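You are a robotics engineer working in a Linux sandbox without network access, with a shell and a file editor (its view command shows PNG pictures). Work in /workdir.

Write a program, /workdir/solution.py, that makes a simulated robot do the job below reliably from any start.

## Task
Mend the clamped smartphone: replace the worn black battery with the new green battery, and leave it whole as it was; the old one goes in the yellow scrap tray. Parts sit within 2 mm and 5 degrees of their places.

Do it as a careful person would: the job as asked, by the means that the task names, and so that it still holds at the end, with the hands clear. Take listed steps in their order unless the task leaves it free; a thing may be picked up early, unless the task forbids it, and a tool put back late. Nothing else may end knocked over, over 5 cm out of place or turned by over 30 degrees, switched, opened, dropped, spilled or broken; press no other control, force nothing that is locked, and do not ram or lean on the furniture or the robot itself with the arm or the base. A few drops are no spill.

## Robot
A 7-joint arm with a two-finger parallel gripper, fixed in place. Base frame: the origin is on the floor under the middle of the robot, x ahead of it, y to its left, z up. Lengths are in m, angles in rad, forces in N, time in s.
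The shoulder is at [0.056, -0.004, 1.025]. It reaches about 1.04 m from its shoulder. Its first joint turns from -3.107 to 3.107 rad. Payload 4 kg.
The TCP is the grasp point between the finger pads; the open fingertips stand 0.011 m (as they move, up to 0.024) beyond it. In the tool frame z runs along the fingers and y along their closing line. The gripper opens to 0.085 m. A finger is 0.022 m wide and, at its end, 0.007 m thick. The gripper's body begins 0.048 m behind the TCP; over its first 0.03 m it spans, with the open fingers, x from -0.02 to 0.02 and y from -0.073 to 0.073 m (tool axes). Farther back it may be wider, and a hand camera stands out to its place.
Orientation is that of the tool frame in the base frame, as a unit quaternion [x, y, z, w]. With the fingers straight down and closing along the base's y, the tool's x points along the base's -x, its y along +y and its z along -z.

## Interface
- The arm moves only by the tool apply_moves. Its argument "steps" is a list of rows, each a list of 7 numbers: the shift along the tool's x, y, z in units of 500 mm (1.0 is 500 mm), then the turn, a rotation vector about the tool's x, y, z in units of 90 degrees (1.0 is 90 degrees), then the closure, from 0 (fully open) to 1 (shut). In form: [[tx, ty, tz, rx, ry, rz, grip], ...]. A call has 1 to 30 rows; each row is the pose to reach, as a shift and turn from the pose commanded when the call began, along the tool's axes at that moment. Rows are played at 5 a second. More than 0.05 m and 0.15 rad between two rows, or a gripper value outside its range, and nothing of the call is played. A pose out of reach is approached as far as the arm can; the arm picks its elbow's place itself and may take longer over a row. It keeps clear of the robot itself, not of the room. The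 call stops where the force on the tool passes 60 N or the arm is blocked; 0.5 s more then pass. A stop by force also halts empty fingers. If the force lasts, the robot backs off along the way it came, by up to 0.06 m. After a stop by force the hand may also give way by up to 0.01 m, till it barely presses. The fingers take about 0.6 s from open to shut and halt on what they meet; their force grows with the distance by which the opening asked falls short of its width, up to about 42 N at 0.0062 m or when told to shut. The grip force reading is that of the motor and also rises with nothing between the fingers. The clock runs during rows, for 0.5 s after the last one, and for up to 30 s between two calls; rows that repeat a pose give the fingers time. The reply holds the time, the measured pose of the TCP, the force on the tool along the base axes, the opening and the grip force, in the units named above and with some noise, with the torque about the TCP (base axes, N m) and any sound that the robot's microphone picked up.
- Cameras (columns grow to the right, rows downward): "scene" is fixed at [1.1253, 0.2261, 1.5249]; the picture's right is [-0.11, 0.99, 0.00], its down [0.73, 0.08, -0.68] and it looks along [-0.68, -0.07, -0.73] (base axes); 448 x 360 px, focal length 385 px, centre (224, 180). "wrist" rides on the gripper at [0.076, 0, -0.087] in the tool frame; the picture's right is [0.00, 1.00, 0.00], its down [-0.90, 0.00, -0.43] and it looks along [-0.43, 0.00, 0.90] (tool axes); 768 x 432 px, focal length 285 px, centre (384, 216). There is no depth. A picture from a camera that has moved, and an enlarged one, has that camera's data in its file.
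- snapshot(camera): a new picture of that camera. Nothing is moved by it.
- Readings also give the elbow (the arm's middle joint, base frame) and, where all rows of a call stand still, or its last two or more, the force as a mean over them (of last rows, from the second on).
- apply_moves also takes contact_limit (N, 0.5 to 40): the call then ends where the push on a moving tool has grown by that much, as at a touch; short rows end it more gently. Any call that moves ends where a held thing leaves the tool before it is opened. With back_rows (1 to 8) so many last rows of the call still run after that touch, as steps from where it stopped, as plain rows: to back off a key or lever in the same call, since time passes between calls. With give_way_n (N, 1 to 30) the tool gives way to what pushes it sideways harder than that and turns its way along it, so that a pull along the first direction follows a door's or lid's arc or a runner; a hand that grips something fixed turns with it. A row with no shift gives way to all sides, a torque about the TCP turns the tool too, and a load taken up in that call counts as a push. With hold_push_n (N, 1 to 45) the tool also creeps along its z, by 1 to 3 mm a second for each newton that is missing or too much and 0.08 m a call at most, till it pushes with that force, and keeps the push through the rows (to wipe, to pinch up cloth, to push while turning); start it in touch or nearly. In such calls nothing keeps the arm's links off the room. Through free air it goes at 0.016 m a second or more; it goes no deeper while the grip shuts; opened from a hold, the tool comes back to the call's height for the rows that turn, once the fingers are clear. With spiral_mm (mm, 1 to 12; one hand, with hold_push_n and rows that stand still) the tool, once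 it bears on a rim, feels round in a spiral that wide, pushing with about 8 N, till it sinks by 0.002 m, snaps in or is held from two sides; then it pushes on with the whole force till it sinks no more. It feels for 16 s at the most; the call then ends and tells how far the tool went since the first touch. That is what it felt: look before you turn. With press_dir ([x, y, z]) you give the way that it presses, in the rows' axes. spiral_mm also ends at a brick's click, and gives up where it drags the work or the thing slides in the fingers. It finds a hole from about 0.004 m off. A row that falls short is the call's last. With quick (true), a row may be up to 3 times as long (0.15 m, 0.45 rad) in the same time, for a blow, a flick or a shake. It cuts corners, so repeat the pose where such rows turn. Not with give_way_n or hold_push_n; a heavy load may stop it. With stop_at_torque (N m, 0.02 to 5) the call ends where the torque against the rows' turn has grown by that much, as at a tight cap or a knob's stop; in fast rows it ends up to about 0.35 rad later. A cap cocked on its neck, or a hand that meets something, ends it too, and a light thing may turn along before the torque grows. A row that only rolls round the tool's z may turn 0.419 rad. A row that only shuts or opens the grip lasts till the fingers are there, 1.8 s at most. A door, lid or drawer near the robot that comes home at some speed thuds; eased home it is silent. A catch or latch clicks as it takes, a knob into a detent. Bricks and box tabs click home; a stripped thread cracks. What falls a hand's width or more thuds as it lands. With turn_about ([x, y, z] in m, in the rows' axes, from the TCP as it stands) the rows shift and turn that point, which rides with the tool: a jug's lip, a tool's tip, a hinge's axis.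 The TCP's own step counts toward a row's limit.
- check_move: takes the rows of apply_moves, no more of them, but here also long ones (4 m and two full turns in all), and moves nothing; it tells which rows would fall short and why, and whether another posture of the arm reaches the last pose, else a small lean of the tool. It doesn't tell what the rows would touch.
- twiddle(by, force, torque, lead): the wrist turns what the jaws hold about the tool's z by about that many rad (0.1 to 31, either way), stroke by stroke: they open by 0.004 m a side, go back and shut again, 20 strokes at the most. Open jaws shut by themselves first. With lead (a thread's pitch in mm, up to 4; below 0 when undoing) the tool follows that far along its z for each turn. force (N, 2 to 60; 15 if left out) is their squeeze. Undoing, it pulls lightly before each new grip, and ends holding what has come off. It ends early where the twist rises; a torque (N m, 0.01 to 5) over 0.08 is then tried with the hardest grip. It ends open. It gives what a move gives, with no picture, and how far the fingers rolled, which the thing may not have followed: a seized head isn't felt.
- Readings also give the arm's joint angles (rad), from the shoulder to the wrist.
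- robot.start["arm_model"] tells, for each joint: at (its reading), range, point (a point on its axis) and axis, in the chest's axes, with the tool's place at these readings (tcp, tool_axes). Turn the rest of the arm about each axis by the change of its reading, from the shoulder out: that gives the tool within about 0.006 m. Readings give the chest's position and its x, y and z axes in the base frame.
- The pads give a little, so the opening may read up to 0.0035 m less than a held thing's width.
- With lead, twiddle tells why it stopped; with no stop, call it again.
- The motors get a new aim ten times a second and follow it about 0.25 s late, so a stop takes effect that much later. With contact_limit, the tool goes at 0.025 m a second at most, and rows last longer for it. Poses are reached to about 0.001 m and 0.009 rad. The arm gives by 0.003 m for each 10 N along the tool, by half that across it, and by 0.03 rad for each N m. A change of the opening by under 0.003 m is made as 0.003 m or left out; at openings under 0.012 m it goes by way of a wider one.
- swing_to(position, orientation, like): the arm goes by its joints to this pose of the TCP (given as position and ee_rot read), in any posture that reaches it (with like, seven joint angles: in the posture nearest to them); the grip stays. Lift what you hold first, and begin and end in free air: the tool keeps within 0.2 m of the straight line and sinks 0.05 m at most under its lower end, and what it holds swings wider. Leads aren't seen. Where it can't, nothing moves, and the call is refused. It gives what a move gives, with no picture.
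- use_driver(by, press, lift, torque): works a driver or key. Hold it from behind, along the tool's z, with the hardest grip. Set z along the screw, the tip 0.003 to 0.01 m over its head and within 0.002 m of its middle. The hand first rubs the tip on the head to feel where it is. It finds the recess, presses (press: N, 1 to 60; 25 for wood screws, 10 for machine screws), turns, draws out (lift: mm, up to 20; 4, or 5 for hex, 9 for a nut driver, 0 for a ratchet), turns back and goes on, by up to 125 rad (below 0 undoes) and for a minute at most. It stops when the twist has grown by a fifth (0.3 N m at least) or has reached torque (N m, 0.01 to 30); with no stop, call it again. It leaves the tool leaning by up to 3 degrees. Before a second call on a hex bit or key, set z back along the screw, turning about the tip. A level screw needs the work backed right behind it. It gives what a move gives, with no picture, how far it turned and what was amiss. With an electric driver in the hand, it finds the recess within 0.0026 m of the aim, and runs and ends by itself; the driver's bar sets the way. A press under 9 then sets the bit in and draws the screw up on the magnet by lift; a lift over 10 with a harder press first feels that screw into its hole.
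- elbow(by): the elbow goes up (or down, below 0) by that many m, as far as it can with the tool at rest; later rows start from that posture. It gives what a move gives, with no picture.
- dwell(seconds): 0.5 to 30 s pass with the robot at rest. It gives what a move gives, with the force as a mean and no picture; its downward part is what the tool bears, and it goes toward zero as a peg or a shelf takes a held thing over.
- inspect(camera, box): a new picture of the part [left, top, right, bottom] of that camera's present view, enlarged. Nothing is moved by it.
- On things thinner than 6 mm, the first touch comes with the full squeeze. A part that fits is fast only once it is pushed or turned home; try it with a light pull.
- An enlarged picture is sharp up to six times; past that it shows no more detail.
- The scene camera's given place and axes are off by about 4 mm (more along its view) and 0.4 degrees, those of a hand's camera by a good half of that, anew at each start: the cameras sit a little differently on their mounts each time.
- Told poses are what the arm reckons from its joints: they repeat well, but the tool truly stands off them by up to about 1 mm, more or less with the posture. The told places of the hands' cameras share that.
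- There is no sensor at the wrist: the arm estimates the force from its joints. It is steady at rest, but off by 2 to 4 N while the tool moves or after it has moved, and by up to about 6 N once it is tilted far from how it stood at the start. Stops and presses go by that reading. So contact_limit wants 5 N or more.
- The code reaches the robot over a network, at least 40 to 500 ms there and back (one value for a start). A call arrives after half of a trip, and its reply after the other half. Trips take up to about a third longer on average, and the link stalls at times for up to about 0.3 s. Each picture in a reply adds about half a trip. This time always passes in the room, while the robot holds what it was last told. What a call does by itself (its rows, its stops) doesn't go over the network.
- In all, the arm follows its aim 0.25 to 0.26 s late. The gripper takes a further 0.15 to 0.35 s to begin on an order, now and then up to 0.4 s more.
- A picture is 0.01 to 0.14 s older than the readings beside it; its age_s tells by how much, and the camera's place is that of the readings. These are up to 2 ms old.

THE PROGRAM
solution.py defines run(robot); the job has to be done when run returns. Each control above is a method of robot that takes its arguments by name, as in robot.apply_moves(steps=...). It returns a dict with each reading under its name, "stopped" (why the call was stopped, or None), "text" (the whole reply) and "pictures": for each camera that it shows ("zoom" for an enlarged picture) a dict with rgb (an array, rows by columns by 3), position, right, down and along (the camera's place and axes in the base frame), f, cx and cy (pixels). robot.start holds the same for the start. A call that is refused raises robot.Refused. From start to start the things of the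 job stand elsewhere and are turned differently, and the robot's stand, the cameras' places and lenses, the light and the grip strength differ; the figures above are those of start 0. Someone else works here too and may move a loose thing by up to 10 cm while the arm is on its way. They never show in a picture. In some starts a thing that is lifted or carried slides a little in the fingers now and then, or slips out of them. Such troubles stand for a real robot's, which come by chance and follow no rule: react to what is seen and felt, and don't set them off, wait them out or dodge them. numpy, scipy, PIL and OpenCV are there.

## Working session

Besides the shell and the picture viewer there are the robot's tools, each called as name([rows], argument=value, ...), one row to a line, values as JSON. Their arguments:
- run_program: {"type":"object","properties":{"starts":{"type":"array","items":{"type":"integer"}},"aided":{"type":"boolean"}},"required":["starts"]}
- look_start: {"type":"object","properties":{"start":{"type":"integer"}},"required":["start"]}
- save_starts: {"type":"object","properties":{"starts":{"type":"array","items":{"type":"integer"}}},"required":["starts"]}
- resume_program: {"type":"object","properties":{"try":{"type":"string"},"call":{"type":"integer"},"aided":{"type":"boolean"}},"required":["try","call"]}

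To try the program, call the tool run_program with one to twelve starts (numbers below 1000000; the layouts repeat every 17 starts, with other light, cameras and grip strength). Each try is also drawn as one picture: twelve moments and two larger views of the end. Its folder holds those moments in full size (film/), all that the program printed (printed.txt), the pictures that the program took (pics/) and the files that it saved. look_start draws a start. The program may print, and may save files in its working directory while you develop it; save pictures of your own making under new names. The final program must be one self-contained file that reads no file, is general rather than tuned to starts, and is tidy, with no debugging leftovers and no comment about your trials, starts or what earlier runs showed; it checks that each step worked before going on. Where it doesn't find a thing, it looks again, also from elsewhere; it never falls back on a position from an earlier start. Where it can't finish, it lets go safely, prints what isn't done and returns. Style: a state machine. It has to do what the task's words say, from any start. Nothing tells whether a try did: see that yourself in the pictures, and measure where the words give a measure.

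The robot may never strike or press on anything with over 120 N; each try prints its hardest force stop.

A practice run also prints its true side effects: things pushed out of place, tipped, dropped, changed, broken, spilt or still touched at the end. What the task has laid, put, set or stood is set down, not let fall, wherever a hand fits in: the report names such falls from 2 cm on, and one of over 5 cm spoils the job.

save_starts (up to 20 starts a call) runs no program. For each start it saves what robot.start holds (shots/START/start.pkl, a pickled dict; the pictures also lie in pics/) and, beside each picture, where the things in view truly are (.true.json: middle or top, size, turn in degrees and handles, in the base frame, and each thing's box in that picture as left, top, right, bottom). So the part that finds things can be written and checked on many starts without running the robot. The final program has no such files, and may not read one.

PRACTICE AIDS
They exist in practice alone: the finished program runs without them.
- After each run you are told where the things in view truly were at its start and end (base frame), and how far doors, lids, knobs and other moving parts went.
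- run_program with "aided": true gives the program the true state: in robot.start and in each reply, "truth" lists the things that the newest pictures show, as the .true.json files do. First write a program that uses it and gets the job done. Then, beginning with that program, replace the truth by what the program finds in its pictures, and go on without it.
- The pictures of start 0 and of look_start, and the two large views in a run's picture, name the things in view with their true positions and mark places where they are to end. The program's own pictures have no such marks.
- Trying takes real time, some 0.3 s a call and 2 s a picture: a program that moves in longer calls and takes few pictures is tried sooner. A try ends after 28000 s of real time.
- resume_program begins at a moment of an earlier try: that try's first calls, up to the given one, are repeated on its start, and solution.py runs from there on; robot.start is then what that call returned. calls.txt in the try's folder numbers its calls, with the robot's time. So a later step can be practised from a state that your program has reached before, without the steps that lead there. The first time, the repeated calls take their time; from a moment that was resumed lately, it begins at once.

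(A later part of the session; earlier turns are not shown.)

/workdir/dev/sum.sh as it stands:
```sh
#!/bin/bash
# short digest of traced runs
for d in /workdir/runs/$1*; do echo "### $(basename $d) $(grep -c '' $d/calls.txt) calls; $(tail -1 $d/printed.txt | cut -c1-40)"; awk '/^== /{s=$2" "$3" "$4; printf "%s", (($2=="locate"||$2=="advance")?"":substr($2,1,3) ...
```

```bash
cd /workdir; dev/sum.sh 029; grep -H "## ODD" runs/029*/trace.txt | cut -c6-90; echo; sed -n '/== insert coil/,$p' runs/029_start32/trace.txt | grep -v " fit " | cut -c1-160 | head -75
```

```text
### 029_start12 827 calls; Done: the new battery is in, the phone i
surbc ASIDE grawb lifwb laywb granb lifnb laynb granb lifnb insnb [it slipped out of the fingers] recnb granb lifnb laynb granb lifnb insnb prenb gract lifct layct gract lifct insct layct gract lifct insct layct gract lifct insct layct gract lifct insct layct gract lifct insct layct gract lifct insct layct gract lifct insct layct gract lifct insct layct gract lifct insct prect gracp lifcp inscp laycp [it slipped out of the fingers] reccp {miss coil} gracp lifcp inscp precp grabc lifbc insbc prebc 
### 029_start15 613 calls; Done: the new battery is in, the phone i
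surbc ASIDE grawb lifwb laywb [it slipped out of the fingers] recwb {miss worn} grawb lifwb laywb granb lifnb laynb granb lifnb laynb granb lifnb insnb laynb [it slipped out of the fingers] recnb granb lifnb insnb laynb granb lifnb insnb prenb gract lifct layct gract lifct insct prect gracp lifcp laycp gracp lifcp inscp precp grabc lifbc insbc prebc 
### 029_start2 474 calls; Done: the new battery is in, the phone i
surbc ASIDE grawb lifwb laywb granb lifnb laynb granb lifnb insnb prenb gract lifct insct prect gracp [the fingers did not close on it] reccp gracp [the fingers did not close on it] reccp gracp lifcp laycp gracp lifcp inscp precp grabc lifbc insbc prebc 
### 029_start3 511 calls; Done: the new battery is in, the phone i
surbc ASIDE grawb lifwb laywb granb lifnb laynb granb lifnb laynb granb lifnb [it slipped out of the fingers] recnb granb lifnb laynb granb lifnb insnb prenb gract lifct insct layct CLOSE 
### 029_start32 583 calls; Not done: the worn battery is not put in
surbc ASIDE grawb lifwb laywb granb lifnb laynb granb lifnb insnb prenb gract lifct layct gract lifct insct prect gracp nudcp gracp nudcp gracp nudcp gracp nudcp gracp nudcp gracp nudcp gracp nudcp gracp nudcp gracp nudcp gracp nudcp gracp lifcp laycp gracp lifcp inscp precp 
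### 029_start6 475 calls; Done: the new battery is in, the phone i
surbc ASIDE grawb lifwb laywb granb lifnb {unseen} laynb granb lifnb laynb granb lifnb insnb prenb gract lifct insct prect gracp lifcp laycp gracp lifcp inscp precp grabc lifbc insbc prebc 
029_start12/trace.txt:## ODD back cover (-139.5 5.8 0.0 | 0.0 -0.0 -89.0)
029_start12/trace.txt:## ODD coil plate (-354.5 -60.4 0.0 | -0.0 -0.0 -98.9)
029_start12/trace.txt:## ODD connector (-85.7 -75.9 0.0 | 0.0 -0.0 -12.8)
029_start12/trace.txt:## ODD new battery (89.0 -79.0 0.0 | 0.0 -0.0 -0.2)
029_start15/trace.txt:## ODD back cover (-140.1 -19.7 0.0 | 0.0 -0.0 -86.4)
029_start15/trace.txt:## ODD coil plate (-313.9 -62.6 0.0 | -0.0 -0.0 -93.6)
029_start15/trace.txt:## ODD connector (-19.8 73.6 0.0 | 0.0 -0.0 -12.7)
029_start15/trace.txt:## ODD new battery (94.0 -78.2 0.0 | 0.0 -0.0 10.3)
029_start2/trace.txt:## ODD back cover (-140.8 -28.5 0.0 | 0.0 0.0 -85.5)
029_start2/trace.txt:## ODD coil plate (-325.7 7.7 0.0 | 0.0 0.0 -84.2)
029_start2/trace.txt:## ODD connector (-78.4 -71.2 0.0 | 0.0 0.0 -6.1)
029_start2/trace.txt:## ODD new battery (82.4 -79.7 0.0 | 0.0 0.0 6.9)
029_start3/trace.txt:## ODD back cover (-140.1 16.5 0.0 | -0.0 -0.0 -93.4)
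029_start3/trace.txt:## ODD coil plate (-354.7 -13.1 0.0 | 0.0 0.0 -85.7)
029_start3/trace.txt:## ODD connector (-57.7 67.2 0.0 | 0.0 0.0 2.8)
029_start3/trace.txt:## ODD new battery (84.7 -81.5 0.0 | 0.0 0.0 -5.3)
029_start32/trace.txt:## ODD back cover (-139.7 -29.5 0.0 | 0.0 -0.0 -87.5)
029_start32/trace.txt:## ODD coil plate (-327.9 -24.0 0.0 | 0.0 -0.0 -74.5)
029_start32/trace.txt:## ODD connector (20.7 -78.7 0.0 | 0.0 -0.0 13.4)
029_start32/trace.txt:## ODD new battery (77.8 -78.0 0.0 | 0.0 -0.0 -3.8)
029_start6/trace.txt:## ODD back cover (-141.0 1.6 0.0 | 0.0 0.0 -88.2)
029_start6/trace.txt:## ODD coil plate (-350.3 -65.2 0.0 | -0.0 -0.0 -90.2)
029_start6/trace.txt:## ODD connector (-77.5 -83.5 0.0 | 0.0 0.0 -11.6)
029_start6/trace.txt:## ODD new battery (94.1 -81.0 0.0 | 0.0 0.0 5.8)

== insert coil plate t=1117.4 call=557
    mv (-261.4 -34.3 58.4 | 0.2 -0.2 -90.0) e [-0.2 -0.2 -0.3] F [-1  0 -2] w 55.9 gf 41
    mv (29.1 -0.0 59.1 | -0.7 -0.1 -0.1) e [ 0.5 -0.3 -0.2] F [-1  2 -3] w 55.9 gf 41
      TRUE charging coil plate (29.1 0.4 42.1 | 0.0 -0.0 0.1) tilt 0
  held True part (28.8 0.1 41.2 | -0.0 -0.2 -0.1) offset [-0.08 -0.15  0.25] [ 0.6 -0.1 -0. ]
    mv (28.7 -0.0 56.8 | -0.7 -0.2 -0.1) e [-0.2 -0.1 -0.4] F [ 0  1 -3] w 55.9 gf 41
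    mv (28.7 0.1 55.0 | -0.7 -0.2 -0.1) e [-0.2 -0.  -0.3] F [ 0  1 -3] w 55.9 gf 40
    mv (29.1 0.1 53.3 | -0.7 -0.1 0.4) e [ 0.1 -0.  -0. ] F [ 0  0 -3] w 55.9 gf 41
    mv (28.9 0.2 47.5 | -0.7 -0.1 0.4) e [-0.1  0.   0. ] F [-2  0 -1] w 55.9 gf 41 stopped in row 7: the force on the tool changed by as much as was aske
  lowered gap 1.14
    mv (28.9 0.1 47.4 | -0.7 -0.1 0.4) e [-0.  -0.  -0.1] F [-2  0 -2] w 62.9 gf 0
    mv (29.0 0.2 67.8 | -0.6 -0.1 0.5) e [0.  0.  0.2] F [-1  2 -2] w 62.9 gf 0
== press coil plate t=1132.7 call=567
    mv (29.3 -0.5 67.5 | -0.0 0.1 -0.1) e [ 0.3 -0.5 -0.5] F [-1  1 -3] w 0.0 gf 22
    mv (29.3 -0.5 67.5 | -0.0 0.1 -0.1) e [ 0.3 -0.5 -0.5] F [-1  1 -2] w 0.0 gf 21
    mv (28.6 -0.2 57.2 | -0.0 0.1 -0.1) e [-0.4 -0.2  0. ] F [-1  2 -1] w 0.0 gf 32 stopped in row 9: the force on the tool changed by as much as was aske
  lowered gap 1.20
    mv (28.5 -0.1 57.1 | -0.0 0.1 -0.1) e [-0.3 -0.2  2.9] F [-2  1  3] w 0.0 gf 33
    mv (28.5 -0.1 57.0 | 0.1 0.0 -0.1) e [-0.1 -0.1  5.8] F [-3  0  7] w 0.0 gf 33
    mv (28.5 -0.1 56.9 | 0.3 0.1 -0.1) e [0.2 0.1 8.7] F [-3  1 10] w 0.0 gf 32
    mv (28.4 -0.1 56.8 | 0.4 0.2 -0.1) e [ 0.3  0.2 11.6] F [-4  0 14] w 0.0 gf 33
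    mv (28.4 -0.1 56.7 | 0.5 -0.0 -0.2) e [ 0.5  0.5 14.5] F [-4 -1 18] w 0.0 gf 32
    mv (28.4 -0.0 56.8 | 0.5 -0.0 -0.3) e [ 0.7  1.  17.6] F [-5 -2 22] w 0.0 gf 32
    mv (28.4 -0.1 56.8 | 0.7 0.1 -0.2) e [ 0.9  1.4 20.6] F [-5 -2 24] w 0.0 gf 32
    mv (28.4 -0.1 56.7 | 0.9 -0.0 -0.3) e [ 1.1  1.8 23.5] F [-5 -3 28] w 0.0 gf 32
    mv (28.2 -0.1 56.6 | 0.9 -0.0 -0.3) e [ 1.1  2.4 26.4] F [-6 -4 31] w 0.0 gf 32
    mv (28.2 -0.8 55.4 | 0.9 -0.0 -0.3) e [ 1.2  2.5 28.2] F [-7 -5 34] w 0.0 gf 33 heard: snap
    mv (28.7 -0.3 56.2 | -0.0 0.1 -0.0) e [-0.2 -0.2  0.1] F [-2  2 -1] w 0.0 gf 23
    mv (29.2 -0.4 75.7 | -0.0 0.1 -0.0) e [ 0.3 -0.3 -0.4] F [-1  0 -3] w 0.0 gf 22
== locate coil plate t=1156.1 call=582
    mv (28.9 -0.4 107.0 | 0.1 0.0 -0.0) e [ 0.  -0.2  0.7] F [-2  1 -1] w 0.0 gf 22
    mv (29.2 -0.6 146.8 | 0.1 0.0 -0.0) e [ 0.2 -0.3  0.3] F [-2  2 -2] w 0.0 gf 21
```

```bash
cd /workdir; awk '/== insert connector/{n++} n>=1' runs/029_start12/trace.txt | grep -v " fit " | cut -c1-170 | head -48; grep -A14 "== grasp connector" runs/029_start12/trace.txt | head -16| cut -c1-170
```

```text
== insert connector t=492.1 call=372
    mv (-53.4 -15.8 62.7 | -0.0 -0.3 0.1) e [ 0.3 -0.3  0.3] F [ 1 -1  1] w 24.0 gf 38
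    mv (-23.9 0.2 63.1 | 0.0 -0.4 0.1) e [ 0.2  0.2 -0.7] F [-2 -1  0] w 24.0 gf 38
      TRUE battery connector (-20.8 0.0 39.3 | 0.0 -0.0 0.1) tilt 0
  held True part (-20.2 -0.6 41.4 | 0.1 0.0 0.1) offset [-0.48  0.44 -1.93] [ 0.1 -0.6  0. ]
== lay connector t=496.0 call=376
    mv (-52.8 -14.8 63.0 | 0.1 -0.6 0.1) e [0.5 0.5 0.4] F [ 0 -1  2] w 24.0 gf 38
    mv (-53.7 -16.2 57.1 | -0.0 -0.5 0.1) e [-0.2 -0.6 -0.3] F [1 0 1] w 24.0 gf 38
      TRUE battery connector (-50.5 -15.6 32.3 | 0.0 -0.0 0.1) tilt 0
  held True part (-50.4 -16.2 34.1 | 0.1 0.1 0.1) offset [-0.12  0.11 -1.15] [ 0.1 -0.6 -0. ]
    mv (-53.5 -16.1 57.6 | -0.0 -0.5 0.1) e [-0.4 -0.2  0.2] F [1 0 1] w 24.0 gf 38
    mv (-53.6 -16.2 52.5 | -0.0 -0.5 0.1) e [-0.4 -0.3  0. ] F [ 0 -1  3] w 24.0 gf 38 stopped in row 6: the force on the tool changed by as much as was aske
  lowered gap 1.37
    mv (-53.6 -16.2 52.6 | -0.0 -0.5 0.1) e [-0.4 -0.3  0.1] F [ 0 -1  2] w 30.7 gf 0
    mv (-53.0 -16.2 72.7 | -0.0 -0.5 0.1) e [ 0.1 -0.2  0.1] F [ 0 -1  0] w 30.7 gf 0
== locate connector t=506.6 call=384
    mv (-53.3 -15.9 94.8 | -0.0 -0.5 0.1) e [-0.2  0.1 -0.2] F [0 0 0] w 30.7 gf 0
    mv (-50.7 -66.2 119.0 | -0.2 -0.3 -0.3) e [-0.2  0.1  0. ] F [-1 -2  0] w 85.1 gf 0
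      TRUE battery connector (-50.5 -15.6 27.3 | 0.0 -0.0 0.1) tilt 0
    mv (-50.5 -15.5 119.0 | 0.0 -0.0 -0.3) e [0.  0.5 0. ] F [-1 -2  2] w 85.1 gf 0
  measured connector (-50.2 -16.3 27.7 | -0.0 0.0 0.0)
    mv (-139.6 -43.0 95.9 | 0.2 -0.2 -0.3) e [0.3 0.2 0.6] F [0 0 0] w 85.1 gf 0
    mv (-140.0 6.5 94.3 | -0.1 0.1 -0.3) e [ 0.  -0.1 -0.5] F [ 0 -1  1] w 85.1 gf 0
  measured back cover (-140.0 6.6 -0.3 | 0.2 -0.1 -88.6)
== grasp connector t=519.3 call=397
  plan ('(-53.2 -16.3 52.4 | 0.0 -0.0 0.0)', 24, np.float64(32.0), np.float64(4.3)) 0.6s
    mv (-53.5 -16.4 80.4 | 0.1 0.3 0.2) e [-0.2 -0.1  0.3] F [ 0 -2  0] w 32.3 gf 0
    mv (-53.1 -16.5 66.6 | -0.0 0.1 0.1) e [ 0.1 -0.2  0.2] F [0 0 0] w 32.3 gf 0
    mv (-53.1 -16.7 66.8 | 0.1 0.0 0.2) e [ 0.1 -0.4  0.4] F [0 0 0] w 32.3 gf 0
    mv (-53.1 -16.3 52.1 | 0.1 0.1 0.2) e [ 0.1 -0.2 -0.1] F [-2  0  1] w 32.3 gf 0
  lowered gap -0.09
    mv (-52.9 -16.1 52.4 | 0.1 0.0 0.1) e [ 0.4 -0.   0.2] F [-1 -1  0] w 24.0 gf 18
    mv (-52.9 -16.1 52.4 | 0.1 0.0 0.1) e [ 0.4 -0.   0.2] F [-1 -1  0] w 24.0 gf 38
== lift connector t=528.8 call=403
    mv (-53.1 -16.0 58.7 | 0.1 0.0 0.1) e [0.1 0.  0.4] F [-1 -1  0] w 24.0 gf 38
      TRUE battery connector (-50.5 -15.6 34.3 | 0.0 -0.0 0.1) tilt 0
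  held True part (-50.2 -16.3 34.6 | -0.1 0.4 0.2) offset [-0.08 -0.04 -1.  ] [-0.2 -0.4  0. ]
== insert connector t=531.6 call=406
    mv (-52.7 -16.0 61.9 | 0.1 0.0 0.1) e [ 0.5  0.  -0.4] F [ 0 -1  0] w 24.0 gf 39
    mv (-23.6 0.2 63.5 | -0.0 0.1 0.1) e [ 0.2  0.3 -0.1] F [-1  0  1] w 24.0 gf 38
      TRUE battery connector (-21.5 0.7 39.3 | 0.0 -0.0 0.1) tilt 0
  held True part (-21.5 0.2 40.6 | -0.0 0.4 0.1) offset [ 0.46  0.01 -1.58] [-0.1 -0.4  0. ]
== lay connector t=535.5 call=410
    mv (-52.8 -16.1 62.4 | 0.2 -0.4 0.1) e [-0.2 -0.1  0.1] F [ 0 -3  1] w 24.0 gf 38
    mv (-52.5 -16.7 57.2 | 0.2 -0.4 0.1) e [ 0.  -0.7 -0.5] F [ 1 -2  1] w 24.0 gf 38
      TRUE battery connector (-50.5 -15.6 33.3 | 0.0 -0.0 0.1) tilt 0
  held True part (-50.4 -15.7 34.9 | 0.0 -0.0 0.1) offset [ 0.65 -0.51 -1.96] [-0.2 -0.4 -0. ]
    mv (-52.8 -16.2 57.6 | 0.2 -0.4 0.1) e [-0.4  0.3 -0.1] F [ 1 -2  0] w 24.0 gf 37
== grasp connector t=159.4 call=115
    mv (-24.6 -0.4 79.7 | -0.0 0.1 -0.0) e [-0.3 -0.2 -0.3] F [-1  0  1] w 32.0 gf 0
    mv (-24.3 -0.4 65.6 | -0.0 0.1 -0.0) e [-0.1 -0.2  0.2] F [-2 -1  1] w 32.0 gf 0
    mv (-24.1 -0.5 65.5 | -0.0 0.1 -0.0) e [ 0.2 -0.3  0.1] F [-1 -1  1] w 32.0 gf 0
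    mv (-24.3 -0.4 51.4 | -0.0 0.1 -0.0) e [ 0.  -0.3  0.1] F [-1 -1  2] w 32.0 gf 0
  lowered gap 0.08
    mv (-24.4 -0.2 51.9 | -0.0 0.1 -0.0) e [-0.1 -0.1  0.6] F [ 0 -2  4] w 24.0 gf 17
    mv (-24.5 -0.3 51.9 | -0.0 0.1 -0.0) e [-0.1 -0.2  0.6] F [ 0 -2  4] w 24.0 gf 38
     fit connector 1 (-21.3 -0.3 26.7 | 0.0 0.0 0.0) -> (-20.9 -0.2 27.0 | -0.0 0.2 0.0) q 1.00
     fit connector 1 (-20.9 -0.2 27.0 | -0.0 0.2 0.0) -> (-20.9 -0.2 26.9 | -0.0 0.2 0.0) q 1.00
  held True part (-20.9 -0.2 26.9 | -0.0 0.2 0.0) offset [-0.7  -0.08  0.26] [ 0.  -0.1  0.1]
== lift connector t=170.1 call=123
    mv (-24.3 -0.2 52.0 | 0.0 0.3 -0.0) e [ 0.1 -0.1 -5.3] F [ 2  1 -7] w 24.0 gf 38
    mv (-24.3 0.0 63.8 | -0.0 0.1 -0.0) e [0.  0.1 0.3] F [ 0 -1  1] w 24.0 gf 38 heard: pop
      TRUE battery connector (-20.8 0.0 37.3 | 0.0 -0.0 0.1) tilt 0
--
```

```bash
cd /workdir; cat build.sh; wc -l src/*; cat src/a_geometry.py src/b_models.py
```

```text
#!/bin/bash
cd /workdir; cat src/[a-f]_*.py > solution.py
if [ "$1" = trace ]; then cat dev/trace.py >> solution.py; fi
python -c "import ast;ast.parse(open('/workdir/solution.py').read())" && wc -l solution.py
   72 src/a_geometry.py
  118 src/b_models.py
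  245 src/c_vision.py
  195 src/d_arm.py
  160 src/e_grasp.py
  477 src/f_job.py
 1267 total
"""Replace the battery of a clamped smartphone.

Cover, coil plate and connector come off and are laid aside, the worn battery goes to the scrap
tray, then the new battery and the three parts are pressed home in the reverse order.

Lengths are in mm and poses are 4x4 matrices in the base frame, unless a name says otherwise.
"""
from copy import copy
from dataclasses import dataclass, field
from enum import Enum, auto
from itertools import product
from typing import NamedTuple

import cv2
import numpy as np
from scipy.optimize import linprog
from scipy.spatial.transform import Rotation

UP = np.array([0.0, 0.0, 1.0])


# ---------------------------------------------------------------- geometry

def pose(position=(0, 0, 0), turn=(0, 0, 0)):
    matrix = np.eye(4)
    matrix[:3, :3] = Rotation.from_rotvec(np.array(turn, float)).as_matrix()
    matrix[:3, 3] = position
    return matrix


def flat(x, y, z, yaw=0.0):
    return pose((x, y, z), (0, 0, yaw))


def moved(matrix, shift):
    return pose(shift) @ matrix


def apply(matrix, points):
    return np.asarray(points, float) @ matrix[:3, :3].T + matrix[:3, 3]


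def between(a, b):
    """Pose b as seen from pose a."""
    return np.linalg.solve(a, b)


def turn_of(matrix):
    return Rotation.from_matrix(matrix[:3, :3]).as_rotvec()


def yaw_of(matrix):
    return np.arctan2(matrix[1, 0], matrix[0, 0])


def tilt_of(matrix):
    return np.arccos(min(1.0, abs(matrix[2, 2])))


def wrap(angle):
    return (angle + np.pi) % (2 * np.pi) - np.pi


def ramp(value, low, high):
    return np.clip((value - low) / (high - low), 0, 1)


def fingertip(width):
    """How far the fingertips stand beyond the TCP at this opening (four-bar linkage)."""
    link = 57.15
    return 10.2 + link * (np.sqrt(1 - (width / 2 / link - 0.087) ** 2) - 0.755)


# ---------------------------------------------------------------- shapes of the things

@dataclass(frozen=True)
class Patch:
    """A rounded rectangle of one colour. Its sides keep that colour down to `foot` (None: no clear edge)."""
    colour: str
    x: float
    y: float
    length: float
    width: float
    radius: float
    top: float
    foot: float

    def distance(self, x, y):
        """Signed distance from the outline, negative inside."""
        dx = np.abs(x - self.x) - self.length / 2 + self.radius
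        dy = np.abs(y - self.y) - self.width / 2 + self.radius
        outside = np.hypot(np.maximum(dx, 0), np.maximum(dy, 0))
        return outside + np.minimum(np.maximum(dx, dy), 0) - self.radius

    def outline(self, count):
        """Evenly spaced points of the outline, and their outward normals."""
        angle = np.linspace(0, 2 * np.pi, 360, endpoint=False) + np.pi / 360
        ray = np.stack([np.cos(angle), np.sin(angle)], 1)
        core = np.array([self.length, self.width]) / 2 - self.radius
        line = np.sign(ray) * core + self.radius * ray
        line = np.vstack([line, line[:1]])
        run = np.r_[0, np.cumsum(np.linalg.norm(np.diff(line, axis=0), axis=1))]
        at = (np.arange(count) + 0.5) * run[-1] / count
        points = np.stack([np.interp(at, run, line[:, k]) for k in (0, 1)], 1)
        normals = points - np.clip(points, -core, core)
        return points + (self.x, self.y), normals / np.linalg.norm(normals, axis=1, keepdims=True)


def disc(colour, x, y, diameter, top):
    return Patch(colour, x, y, diameter, diameter, diameter / 2, top, top)


def block(x0, x1, y0, y1, top):
    return Patch('plain', (x0 + x1) / 2, (y0 + y1) / 2, x1 - x0, y1 - y0, 0.1, top, 0)


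@dataclass(frozen=True, eq=False)
class Thing:
    """A thing's own frame lies under its middle; x runs along the phone when it is seated."""
    name: str
    size: tuple
    patches: tuple
    symmetric: bool = False     # looks the same after half a turn
    seat: tuple = None          # its place in the station's frame
    hold: tuple = None          # best x of the fingers, and height of their tips
    leeway: tuple = None        # how far both may be off when it is put into the phone
    handle: int = 0             # the patch that the fingers close on
    ways: tuple = (0, 1, 2, 3)  # quarter turns of the hand with which it can be gripped
    snaps: bool = True          # is heard going home; otherwise it only sinks to its floor

    def corners(self):
        return np.array(list(product((-0.5, 0.5), (-0.5, 0.5), (0, 1)))) * self.size

    def bare(self, k, x, y):
        """Which points lie on patch `k` and under no later one."""
        own, *later = (patch.distance(x, y) < 0 for patch in self.patches[k:])
        return own & ~np.any(later, axis=0)

    def underside(self, margin):
        """A grid of points under the thing and `margin` around it."""
        x, y = (np.linspace(-1, 1, 30) * (side / 2 + margin) for side in self.size[:2])
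        return np.array(list(product(x, y, [0])))


def battery(name, colour):
    patches = (Patch(colour, 4, 0, 63.3, 43.75, 2.1, 4.4, 1.3), Patch('orange', -32, 0, 7.7, 43.8, 0.3, 2.5, 0),
               Patch('light', 27.7, 0, 9.1, 40, 0.3, 5, 5))
    return Thing(name, (72, 44, 5), patches, seat=(17, 0, 24), hold=(0, 0.7), leeway=(7, 1.5),
                 ways=(0, 2), snaps=False)


COVER = Thing('back cover', (147, 72, 21),
              (Patch('blue', 0, 0, 146.6, 71.2, 8.4, 7.9, None), disc('light', 4, 0, 35.6, 21),
               disc('dark', -57.9, 16.9, 11.7, 12.2), disc('dark', -43.9, 16.9, 11.7, 12.2)),
              seat=(0, 0, 24), hold=(4, 11.5), leeway=(8, 5), handle=1)
PLATE = Thing('coil plate', (78, 56, 3),
              (Patch('dark', 0, 0, 77.8, 55.8, 0.5, 3, 0.6), disc('orange', -6, 0, 44.05, 3.5),
               disc('plain', -6, 0, 19.45, 3.5)),
              seat=(29, 0, 29), hold=(0, -2), leeway=(12, 3))
CONNECTOR = Thing('connector', (16, 24, 4.4),
                  (Patch('orange', 0, 0, 16, 24, 1.8, 3.9, None), Patch('plain', 0, 0, 9, 16, 1.4, 4.25, 4.25)),
                  symmetric=True, seat=(-20.8, 0, 26.7), hold=(-3, 0.9), leeway=(3, 1.5))
WORN = battery('worn battery', 'dark')
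FRESH = battery('new battery', 'green')
TRAY = Thing('scrap tray', (85, 125, 20), (Patch('yellow', 0, 0, 85, 125, 7, 19.3, None),), symmetric=True)
TRAY_WALL, TRAY_FLOOR = 4.5, 4.0

# The repair station; its frame lies on the mat under the middle of the clamped phone.
RIB_TOP, CAN_TOP = 7, 27.6
STATION = Thing('station', (635, 190, 34), (
    block(-310, 325, -105, 85, 0), block(-99, 99, -50, 50, 12), block(-72, 72, -36, 36, 24),    # mat, holder, phone
    block(-86, 86, -20, 20, 23), block(85, 104, -8, 8, 28),                                     # clamp
    block(-67, -19, -30, 30, 26.1), block(-32, -19, -14, 14, 27),                               # board, socket
    block(-65, -36, -27, -2, CAN_TOP),                                                          # shield can
    *(disc('plain', x, 16.9, 13, 31.5) for x in (-57.9, -43.9)),                                # lenses
    block(52, 68, -30, 30, 29), *(block(59, 63, y - 2, y + 2, 34) for y in (-18, 18)),          # pegs
    *(block(x, x + 15, y - 1, y + 1, 27.5) for x in (-19, 37) for y in (-23.3, 23.3)),          # rails
    *(block(135, 195, y - 2, y + 2, RIB_TOP) for y in (-72, -46, 22, 48)),                      # ribs on the mat
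    *(block(x - 2, x + 2, -85, 15, RIB_TOP) for x in (-278, -246))))

# Where parts can lie so that the fingers get round them again: x, y, z and yaw at the station.
ACROSS = -np.pi / 2
RESTS = {
    COVER: [(-180, -10, 0, ACROSS), (-200, -10, 0, ACROSS), (-160, -10, 0, ACROSS)],
    PLATE: [(-262, -35, RIB_TOP, ACROSS), (-269, -35, RIB_TOP, ACROSS), (165, -59, RIB_TOP, 0), (165, 35, RIB_TOP, 0)],
    CONNECTOR: [(-50, -16, CAN_TOP, 0), (-121, 0, 0, 0), (-121, -65, 0, 0), (0, -80, 0, 0)],
    FRESH: [(165, -59, RIB_TOP, 0), (165, 35, RIB_TOP, 0)],
    WORN: [(165, -59, RIB_TOP, 0), (165, 35, RIB_TOP, 0)],
}
```

```bash
cd /workdir; cat src/c_vision.py src/d_arm.py
```

```text
# ---------------------------------------------------------------- seeing

HUES = {'orange': (0, 14, 34, 44, 0.35, 0.55), 'yellow': (24, 33, 54, 68, 0.45, 0.6),
        'green': (70, 95, 145, 170, 0.15, 0.35), 'blue': (203, 213, 240, 260, 0.12, 0.3)}

ROUGH_FIT, GOOD_FIT, SURE_FIT, PERFECT_FIT = 0.42, 0.58, 0.75, 0.93     # shares of the outlines that match

# How far a pose may be off its guess: x, y, z in mm, then the turns about them in rad.
LOOSE = (10, 10, 10, 0.3, 0.3, 0.3)
UPRIGHT = (10, 10, 10, 0.001, 0.001, 0.3)
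LEVEL = (10, 10, 0.05, 0.001, 0.001, 0.3)
RESTING = (10, 10, 0.4, 0.01, 0.01, 0.3)
HELD = (5, 0.7, 5, 0.02, 0.1, 0.02)
HELD_BY_KNOB = (5, 0.7, 5, 0.02, 0.1, 0.1)
MOUNT = (2.5, 2.5, 4, 0.005, 0.005, 0.005)

# The planes on which a thing is sought that leans on something.
SLOPES = [pose(turn=(tilt * np.cos(way), tilt * np.sin(way), 0))
          for tilt, way in product((0.4, 0.8), np.arange(8) * np.pi / 4)]


def likeness(rgb, colour):
    """How well each pixel fits a named colour, from 0 to 1."""
    hue, saturation, value = np.moveaxis(cv2.cvtColor(rgb, cv2.COLOR_RGB2HSV), -1, 0)
    saturation = saturation * value / (value + 15)
    if colour in HUES:
        a, b, c, d, pale, full = HUES[colour]
        return ramp(hue, a, b) * ramp(hue, d, c) * ramp(saturation, pale, full)
    plain, bright = ramp(saturation, 0.42, 0.2), ramp(np.log(value + 1), 3.5, 5.4)
    return plain * {'light': bright, 'dark': 1 - bright, 'plain': 1}[colour]


class View:
    """A picture with its camera. `mount` is the correction of the camera's told pose."""

    def __init__(self, picture, mount=None, tool=None, opening=0.0):
        self.rgb = np.asarray(picture['rgb'], np.float32)
        self.focal = picture['f']
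        self.centre = np.array([picture['cx'], picture['cy']])
        axes = np.stack([picture[key] for key in ('right', 'down', 'along')], 1)
        self.told = pose(1000 * np.array(picture['position']), Rotation.from_matrix(axes).as_rotvec())
        self.camera = self.told if mount is None else self.told @ mount
        self.tool, self.opening = tool, opening

    def project(self, points):
        local = apply(np.linalg.inv(self.camera), points)
        return self.centre + self.focal * local[..., :2] / np.maximum(local[..., 2:], 1)

    def pixel_size(self, point):
        return max(apply(np.linalg.inv(self.camera), point)[2], 1) / self.focal

    def sample(self, points, spacing):
        """Colours at a grid of points, smoothed to suit their spacing."""
        blur = 0.4 * spacing / self.pixel_size(points.reshape(-1, 3).mean(0))
        rgb = cv2.GaussianBlur(self.rgb, (0, 0), blur) if blur > 0.5 else self.rgb
        pixels = (self.project(points) - 0.5).astype(np.float32)
        return cv2.remap(rgb, pixels, None, cv2.INTER_LINEAR, borderMode=cv2.BORDER_REPLICATE)

    def match(self, points, spacing, colour):
        """How well a grid of points is seen to have a colour."""
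        return (likeness(self.sample(points, spacing), colour) * self.shows(points)).astype(np.float32)

    def shows(self, points):
        """Which points are in the picture and not behind the hand."""
        pixels = self.project(points)
        seen = ((pixels > 2) & (pixels < np.array(self.rgb.shape[1::-1]) - 2)).all(-1)
        if self.tool is None:
            return seen
        to_tool = np.linalg.inv(self.tool)
        eye = apply(to_tool, self.camera[:3, 3])
        ray = apply(to_tool, points) - eye
        for x in (13, 0, -13):
            share = np.minimum((eye[0] - x) / np.maximum(-ray[..., 0], 1e-6), 1)
            px, py, pz = np.moveaxis(eye + share[..., None] * ray, -1, 0)
            span = self.opening / 2 + 10 + 1.1 * (fingertip(self.opening) - pz)
            finger = (pz < fingertip(self.opening) + 2) & (abs(py) > self.opening / 2 - 1.5) & (abs(py) < span)
            seen &= ~((px < 13.5) & (finger | (pz < -32)))
        return seen


def candidates(thing, view, centre, reach, count, slopes=(np.eye(4),)):
    """Likely poses of a thing within `reach` of `centre`, lying on one of the `slopes` through that point."""
    cell = max(0.9, max(thing.size) / 55)
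    margin = round(np.hypot(*thing.size[:2]) / 2 / cell) + 4
    axis = np.arange(-round(reach / cell) - margin, round(reach / cell) + margin + 1) * cell
    grid = np.stack([*np.meshgrid(axis, axis), np.zeros((len(axis),) * 2)], -1)
    planes = [moved(slope, centre) for slope in slopes]
    maps = [[view.match(apply(plane, grid + UP * patch.top), cell, patch.colour) for patch in thing.patches]
            for plane in planes]
    kx, ky = np.meshgrid(*[np.arange(-margin, margin + 1) * cell] * 2)
    found = []
    for yaw in np.radians(np.arange(0, 360, 7.5)):
        x, y = kx * np.cos(yaw) + ky * np.sin(yaw), ky * np.cos(yaw) - kx * np.sin(yaw)
        kernels = []
        for k, patch in enumerate(thing.patches):
            inside, distance = thing.bare(k, x, y), patch.distance(x, y)
            around = (distance > 0) & (distance < 3 * cell)
            kernels.append((inside / inside.sum() - 0.6 * around / around.sum()).astype(np.float32))
        for plane, matches in zip(planes, maps):
            score = np.prod([0.05 + np.maximum(cv2.matchTemplate(match, kernel, cv2.TM_CCORR), 0)
                             for match, kernel in zip(matches, kernels)], axis=0)
            row, column = np.unravel_index(score.argmax(), score.shape)
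            found.append((score.max() ** (1 / len(kernels)), plane @ flat(*grid[row + margin, column + margin], yaw)))
    best = []
    for score, place in sorted(found, key=lambda entry: -entry[0]):
        if score > 0.25 and len(best) < count and not any(alike(place, other, 10, 0.2) for other in best):
            best.append(place)
    return best


def body_match(thing, place, view):
    """How well the face of a thing at `place` shows its main colour."""
    body = thing.patches[0]
    x, y = np.meshgrid(*(np.linspace(-0.4, 0.4, 12) * side for side in (body.length, body.width)))
    points = apply(place, np.stack([x + body.x, y, np.full(x.shape, body.top)], -1))
    seen = thing.bare(0, x + body.x, y) & view.shows(points)
    return view.match(points, 1, body.colour)[seen].sum() / max(seen.sum(), 1)


def alike(a, b, distance, angle):
    gap = between(a, b)
    return np.linalg.norm(gap[:3, 3]) < distance and np.linalg.norm(turn_of(gap)) < angle


def edge_strength(profiles, colour, side):
    """How clearly a colour ends at each place of these profiles, judged from `side` samples each way."""
    def halves(values):
        windows = np.lib.stride_tricks.sliding_window_view(values, 2 * side + 1, 1)
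        return windows[..., :side].mean(-1), windows[..., -side:].mean(-1)

    match, value = likeness(profiles, colour), profiles.max(-1) + 1
    if colour in HUES:      # a deep shadow beside a thing takes on its hue
        match *= ramp(value / ((value * match).max(1, keepdims=True) + 1), 0.3, 0.55)
    inner, outer = halves(match)
    if colour != 'dark':
        return inner - outer
    contrast = abs(np.subtract(*halves(np.log(profiles + 10)))).max(-1)     # dark also ends on other greys
    return np.maximum(inner - outer, 0.6 * ramp(inner, 0.1, 0.35) * np.tanh(4 * contrast))


def find_edges(thing, place, view, reach):
    """Search across each outline of a thing at `place` for the edge of its colour.

    Gives the model points, the planes through the camera that hold the edges found (in the
    camera's axes), each point's share of its outline, and the number of outlines in view.
    """
    side, steps = 3, 8
    step = max(reach / steps, 0.7 * view.pixel_size(place[:3, 3]))
    offsets = np.arange(-steps - side, steps + side + 1) * step
    middle = offsets[side:-side]
    preference = (1 - 0.3 * (middle / middle[-1]) ** 2) * (abs(middle) < reach + step)
    eye = apply(np.linalg.inv(place), view.camera[:3, 3])
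    points, planes, shares, shown = [], [], [], 0
    for patch in thing.patches:
        xy, normal = patch.outline(int(14 + (patch.length + patch.width) / 2))
        facing = ((eye[:2] - xy) * normal).sum(1) > 0
        point = np.c_[xy, np.where(facing, patch.foot or 0, patch.top)]
        across = np.c_[normal, np.zeros(len(xy))] @ place[:3, :3].T
        along = np.cross(place[:3, 2], across)
        line = apply(place, point)[:, None] + offsets[:, None] * across[:, None]
        strip = view.sample(np.concatenate([line + shift * along[:, None] for shift in (-0.6, 0, 0.6)], 1), step)
        profiles = strip.reshape(len(xy), 3, -1, 3).mean(1)
        strength = edge_strength(profiles, patch.colour, side)
        rows, best = np.arange(len(xy)), (strength * preference).argmax(1)
        colours = profiles[rows[:, None], best[:, None] + np.arange(2 * side + 1)]
        contrast = colours[:, 0] - colours[:, -1]
        share = np.einsum('nkc,nc->nk', colours - colours[:, -1:], contrast)
        share = np.clip(share / ((contrast ** 2).sum(1, keepdims=True) + 1e-6), 0, 1)
        edge = line[rows, best] + ((share.sum(1) - 0.5) * step)[:, None] * across
        plane = np.cross(edge - view.camera[:3, 3], along) @ view.camera[:3, :3]
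        seen = view.shows(apply(place, point)) & view.shows(edge) & ~(facing & (patch.foot is None))
        good = seen & (strength[rows, best] > 0.2)
        points.append(point[good])
        planes.append(plane[good] / np.linalg.norm(plane[good], axis=1, keepdims=True))
        shares.append(np.full(good.sum(), 1 / max(seen.sum(), len(xy) / 3)))
        shown += min(1, 3 * seen.mean())
    return np.vstack(points), np.vstack(planes), np.concatenate(shares), shown


class Fit(NamedTuple):
    place: np.ndarray
    quality: float      # the share of the outlines in view that was matched
    mount: np.ndarray   # the correction of the camera's mount


def fit(thing, guess, views, slack, reach=4.0, mount_slack=None, sightings=None):
    """Fit a thing's outlines to the views, starting from `guess`, or from its pose in each (`sightings`).

    `slack` is how far the pose may be off in each of its six ways (mm, rad). With `mount_slack`
    the camera's mount is fitted too. Each view but the last may be a little off its told place.
    """
    spread = np.array([*slack, *[0.3] * (3 * len(views) - 3), *(mount_slack or ())], float)
    state = np.zeros(len(spread))
    views = [copy(view) for view in views]
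    told = [view.camera for view in views]

    def unpack(x):
        mount = pose(x[-6:-3], x[-3:]) if mount_slack else np.eye(4)
        shifts = [*x[6:3 + 3 * len(views)].reshape(-1, 3), np.zeros(3)]
        return guess @ pose(x[:3], x[3:6]), [moved(camera @ mount, shift) for camera, shift in zip(told, shifts)], mount

    def misfit(x):
        place, cameras, _ = unpack(x)
        return np.concatenate([(apply(between(camera, place), points) * planes).sum(1)
                               for camera, (points, planes, *_) in zip(cameras, edges)])

    for scope in (reach, reach, reach / 2, 1.5, 1.0, 0.8):
        places, sightings = sightings or [unpack(state)[0]] * len(views), None
        edges = [find_edges(thing, place, view, scope) for place, view in zip(places, views)]
        for _ in range(4):
            error = misfit(state)
            slope = np.stack([(misfit(state + 1e-4 * unit) - error) / 1e-4 for unit in np.eye(len(state))], 1)
            weight = 4 / (1 + (error / (0.3 * scope)) ** 2) ** 2
            normal = slope.T @ (weight[:, None] * slope) + np.diag(spread ** -2)
            state -= np.linalg.solve(normal, slope.T @ (weight * error) + state / spread ** 2)
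        for view, camera in zip(views, unpack(state)[1]):
            view.camera = camera
    blur = max(0.4, 0.6 * views[0].pixel_size(guess[:3, 3]))
    matched = np.concatenate([shares for _, _, shares, _ in edges])[abs(misfit(state)) < blur].sum()
    quality = matched / max(0.8 * len(thing.patches), sum(shown for *_, shown in edges))
    place, _, mount = unpack(state)
    return Fit(place, quality * ramp(body_match(thing, place, views[-1]), 0.1, 0.28), mount)


def best_fit(thing, guesses, views, slack, enough=PERFECT_FIT):
    """The best fit from any of the guesses, or the first one that is good enough."""
    best = Fit(None, 0.0, None)
    for guess in guesses:
        rough = fit(thing, guess, views[-1:], slack, 5)
        best = max(best, fit(thing, rough.place, views, slack, 3), key=lambda result: result.quality)
        if best.quality > enough:
            break
    return best


def recognise(thing, views, centres, reach, expected=(), enough=PERFECT_FIT):
    """The best fit of a thing as it is expected, or level within `reach` of a centre, or leaning there."""
    count = 24 if thing is PLATE and expected else 3        # its coil looks alike at all turns
    level = [guess for centre in centres for guess in candidates(thing, views[-1], centre, reach, count)]
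    best = best_fit(thing, [*expected, *level], views, LEVEL if thing is TRAY else LOOSE, enough)
    if best.quality < SURE_FIT and thing is not TRAY:
        leaning = candidates(thing, views[-1], np.mean(centres, axis=0), reach + 10, 8, SLOPES)
        best = max(best, best_fit(thing, leaning, views, LOOSE, enough), key=lambda result: result.quality)
    return best

# ---------------------------------------------------------------- moving

FULL_OPENING = 85.0
SQUEEZE = 8.0                       # opening asked below a thing's width for the full grip force
TOUCH = 6.0                         # N
DOWN = pose(turn=(0, np.pi, 0))     # the tool over a thing: fingers down, closing across it


class Mishap(Exception):
    """A step went wrong; the job can go on after a new look."""


class Arm:
    """Moves the tool to poses in the base frame."""

    def __init__(self, robot):
        self.robot, self.reply = robot, robot.start
        self.aim, self.opening = self.tool, FULL_OPENING
        self.held_width = None
        self.sounds = ''
        model = robot.start['arm_model']
        points = 1000 * np.array(model['point'])
        self.shoulder = points[1] + 1000 * np.array(robot.start['chest position'])
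        self.span = np.linalg.norm(np.diff(points[[1, 3, 5]], axis=0), axis=1).sum()
        self.hand_length = np.linalg.norm(1000 * np.array(model['tcp']) - points[5])

    @property
    def tool(self):
        return pose(1000 * np.array(self.reply['position']), Rotation.from_quat(self.reply['ee_rot']).as_rotvec())

    @property
    def width(self):
        return 1000 * self.reply['width']

    @property
    def force(self):
        return np.array(self.reply['contact_force'])

    def holding(self):
        return self.held_width is not None and self.width > self.held_width - SQUEEZE / 2

    def overreach(self, target):
        """How far the wrist would lie outside the arm's reach (below 0: inside)."""
        return np.linalg.norm(apply(target, (0, 0, -self.hand_length)) - self.shoulder) - self.span + 10

    def leaned(self, target):
        """`target`, leaned outward about the TCP as far as is needed to reach it."""
        axis = np.cross(target[:3, 3] - self.shoulder, UP)
        for _ in range(40):
            if self.overreach(target) < 0:
                break
            target = target @ pose(turn=0.01 * axis / np.linalg.norm(axis) @ target[:3, :3])
        return target

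    def swing(self, target):
        """The turn about the vertical that leads to `target`, and the last joint's angle there."""
        def bearing(tool):
            x, y = tool[:2, 3] - self.shoulder[:2]
            return np.arctan2(y, x)
        now = self.reply['joint angles'][6]
        carried = wrap(bearing(target) - bearing(self.aim))
        then = wrap(now + yaw_of(target) - yaw_of(self.aim) - carried)
        return then - now + carried, then

    def reaches(self, target):
        return self.overreach(target) < 0 and abs(self.swing(target)[1]) < 2.7

    def play(self, poses, **options):
        """Run one call through these poses. False if it ended short of the last one."""
        steps = [between(self.aim, target) for target in poses]
        closure = float(np.clip(1 - self.opening / FULL_OPENING, 0, 1))
        rows = [[*map(float, step[:3, 3] / 500), *map(float, turn_of(step) / (np.pi / 2)), closure] for step in steps]
        self.reply = self.robot.apply_moves(steps=rows, **options)
        text, stop = self.reply['text'], self.reply['stopped'] or ''
        self.sounds += ' '.join(line for line in text.splitlines() if line.startswith('heard'))
        if 'out of reach' in text:
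            self.aim = self.tool
            raise Mishap('a place is out of reach')
        if "row's line" in text:
            line = poses[-1][:3, 3] - self.aim[:3, 3]
            got = (self.tool[:3, 3] - self.aim[:3, 3]) @ line / max(line @ line, 1e-9)
            self.aim = moved(self.aim, got * line)
        else:
            self.aim = self.tool if stop else poses[-1]
            error = between(self.aim, self.tool)
            if np.linalg.norm(error[:3, 3]) < 2 and len(poses) > 1 and not options:
                self.aim = self.aim @ pose(0.3 * error[:3, 3], 0.3 * turn_of(error))     # the reckoning drifts
        if self.held_width and not self.holding():
            raise Mishap('it slipped out of the fingers')
        if stop and 'left the tool' not in stop and 'contact_limit' not in options:
            raise Mishap('the hand met something')
        return not stop

    def path(self, start, target, count):
        """`count` poses along the straight way, turning the way that the last joint allows."""
        swing = self.swing(target)[0]
        rest = turn_of(between(pose(turn=swing * UP) @ start, target))
        poses = []
        for share in np.arange(1, count + 1) / count:
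            poses.append(pose(turn=share * swing * UP) @ start @ pose(turn=share * rest))
            poses[-1][:3, 3] = (1 - share) * start[:3, 3] + share * target[:3, 3]
        return poses

    def move(self, target, stride=40.0, touch=False):
        """Go straight to `target`. With `touch`, stop at a contact and give False."""
        options = {'contact_limit': TOUCH} if touch else {}
        target = self.leaned(target)
        for _ in range(12):
            turn = abs(self.swing(target)[0]) + np.arccos(min(1, self.aim[:3, 2] @ target[:3, 2]))
            count = int(max(np.linalg.norm(target[:3, 3] - self.aim[:3, 3]) / stride, turn / 0.13)) + 1
            poses = self.path(self.aim, target, count)[:min(30, int(1.8 * count / max(turn, 0.01)))]
            if self.play(poses, **options):
                if len(poses) == count:
                    return True
            elif 'left the tool' not in self.reply['stopped']:
                return False
        raise Mishap('the arm does not get there')

    def shift(self, vector, **options):
        return self.move(moved(self.aim, vector), **options)

    def travel(self, target, height, stride=40.0):
        """Go to `target` with the TCP no lower than `height` on the way."""
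        if self.aim[2, 3] < height - 2:
            self.shift(UP * (height - self.aim[2, 3]), stride=stride)
        self.move(moved(target, UP * max(0, height - target[2, 3])), stride)
        if target[2, 3] < height:
            self.move(target, stride)

    def set_opening(self, opening):
        self.opening = float(np.clip(opening, 0, FULL_OPENING))
        self.play([self.aim])

    def level(self, height):
        """Bring the TCP to a height more exactly than one move does, unless something bears it up."""
        for _ in range(5):
            error = height - self.tool[2, 3]
            borne = self.tool[2, 3] - self.aim[2, 3]
            if borne > 1.8:
                self.shift(UP * borne)
            if borne > 1.8 or abs(error) < 0.3:
                break
            self.shift(UP * 0.8 * error)

    def lower(self, target, overshoot):
        """Come down onto `target` by touch. Gives how far above it the tool stopped."""
        for _ in range(4):
            before = self.tool[2, 3]
            free = self.move(moved(target, -UP * overshoot), stride=2, touch=True)
            gap = self.tool[2, 3] - target[2, 3]
            if free or gap < 2.5 or before - self.tool[2, 3] < 1:    # an early touch has to be felt twice
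                break
        if free and overshoot:
            self.shift(UP * (self.tool[2, 3] - self.aim[2, 3]))
        return gap

    def settle(self):
        self.reply = self.robot.dwell(seconds=0.5)

    def release(self, room):
        self.held_width = None
        self.set_opening(self.width + room)


class Eyes:
    """Takes pictures, and keeps the correction of the hand camera's mount."""

    def __init__(self, robot, arm):
        self.robot, self.arm = robot, arm
        self.mount = np.eye(4)
        self.blank = robot.start['pictures']['wrist']
        self.in_tool = between(arm.tool, View(self.blank).told)

    def view(self, reply, name):
        return View(reply['pictures'][name], self.mount, self.arm.tool, self.arm.width)

    def wide(self):
        return self.view(self.robot.snapshot(camera='wrist'), 'wrist')

    def scene(self):
        return View(self.robot.snapshot(camera='scene')['pictures']['scene'])

    def close(self, thing, place, margin):
        """An enlarged picture of a thing and `margin` around it."""
        self.arm.settle()
        lens = View(self.blank)
        lens.camera = self.arm.tool @ self.in_tool @ self.mount
        pixels = lens.project(apply(place, thing.corners() + np.sign(thing.corners()) * (margin, margin, 0)))
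        frame = np.array(lens.rgb.shape[1::-1])
        size = frame * np.clip((np.ptp(pixels, axis=0) / frame).max(), 1 / 6, 1)
        corner = np.clip((pixels.min(0) + pixels.max(0) - size) / 2, 0, frame - size)
        box = [int(round(value)) for value in (*corner, *(corner + size))]
        return self.view(self.robot.inspect(camera='wrist', box=box), 'zoom')
```

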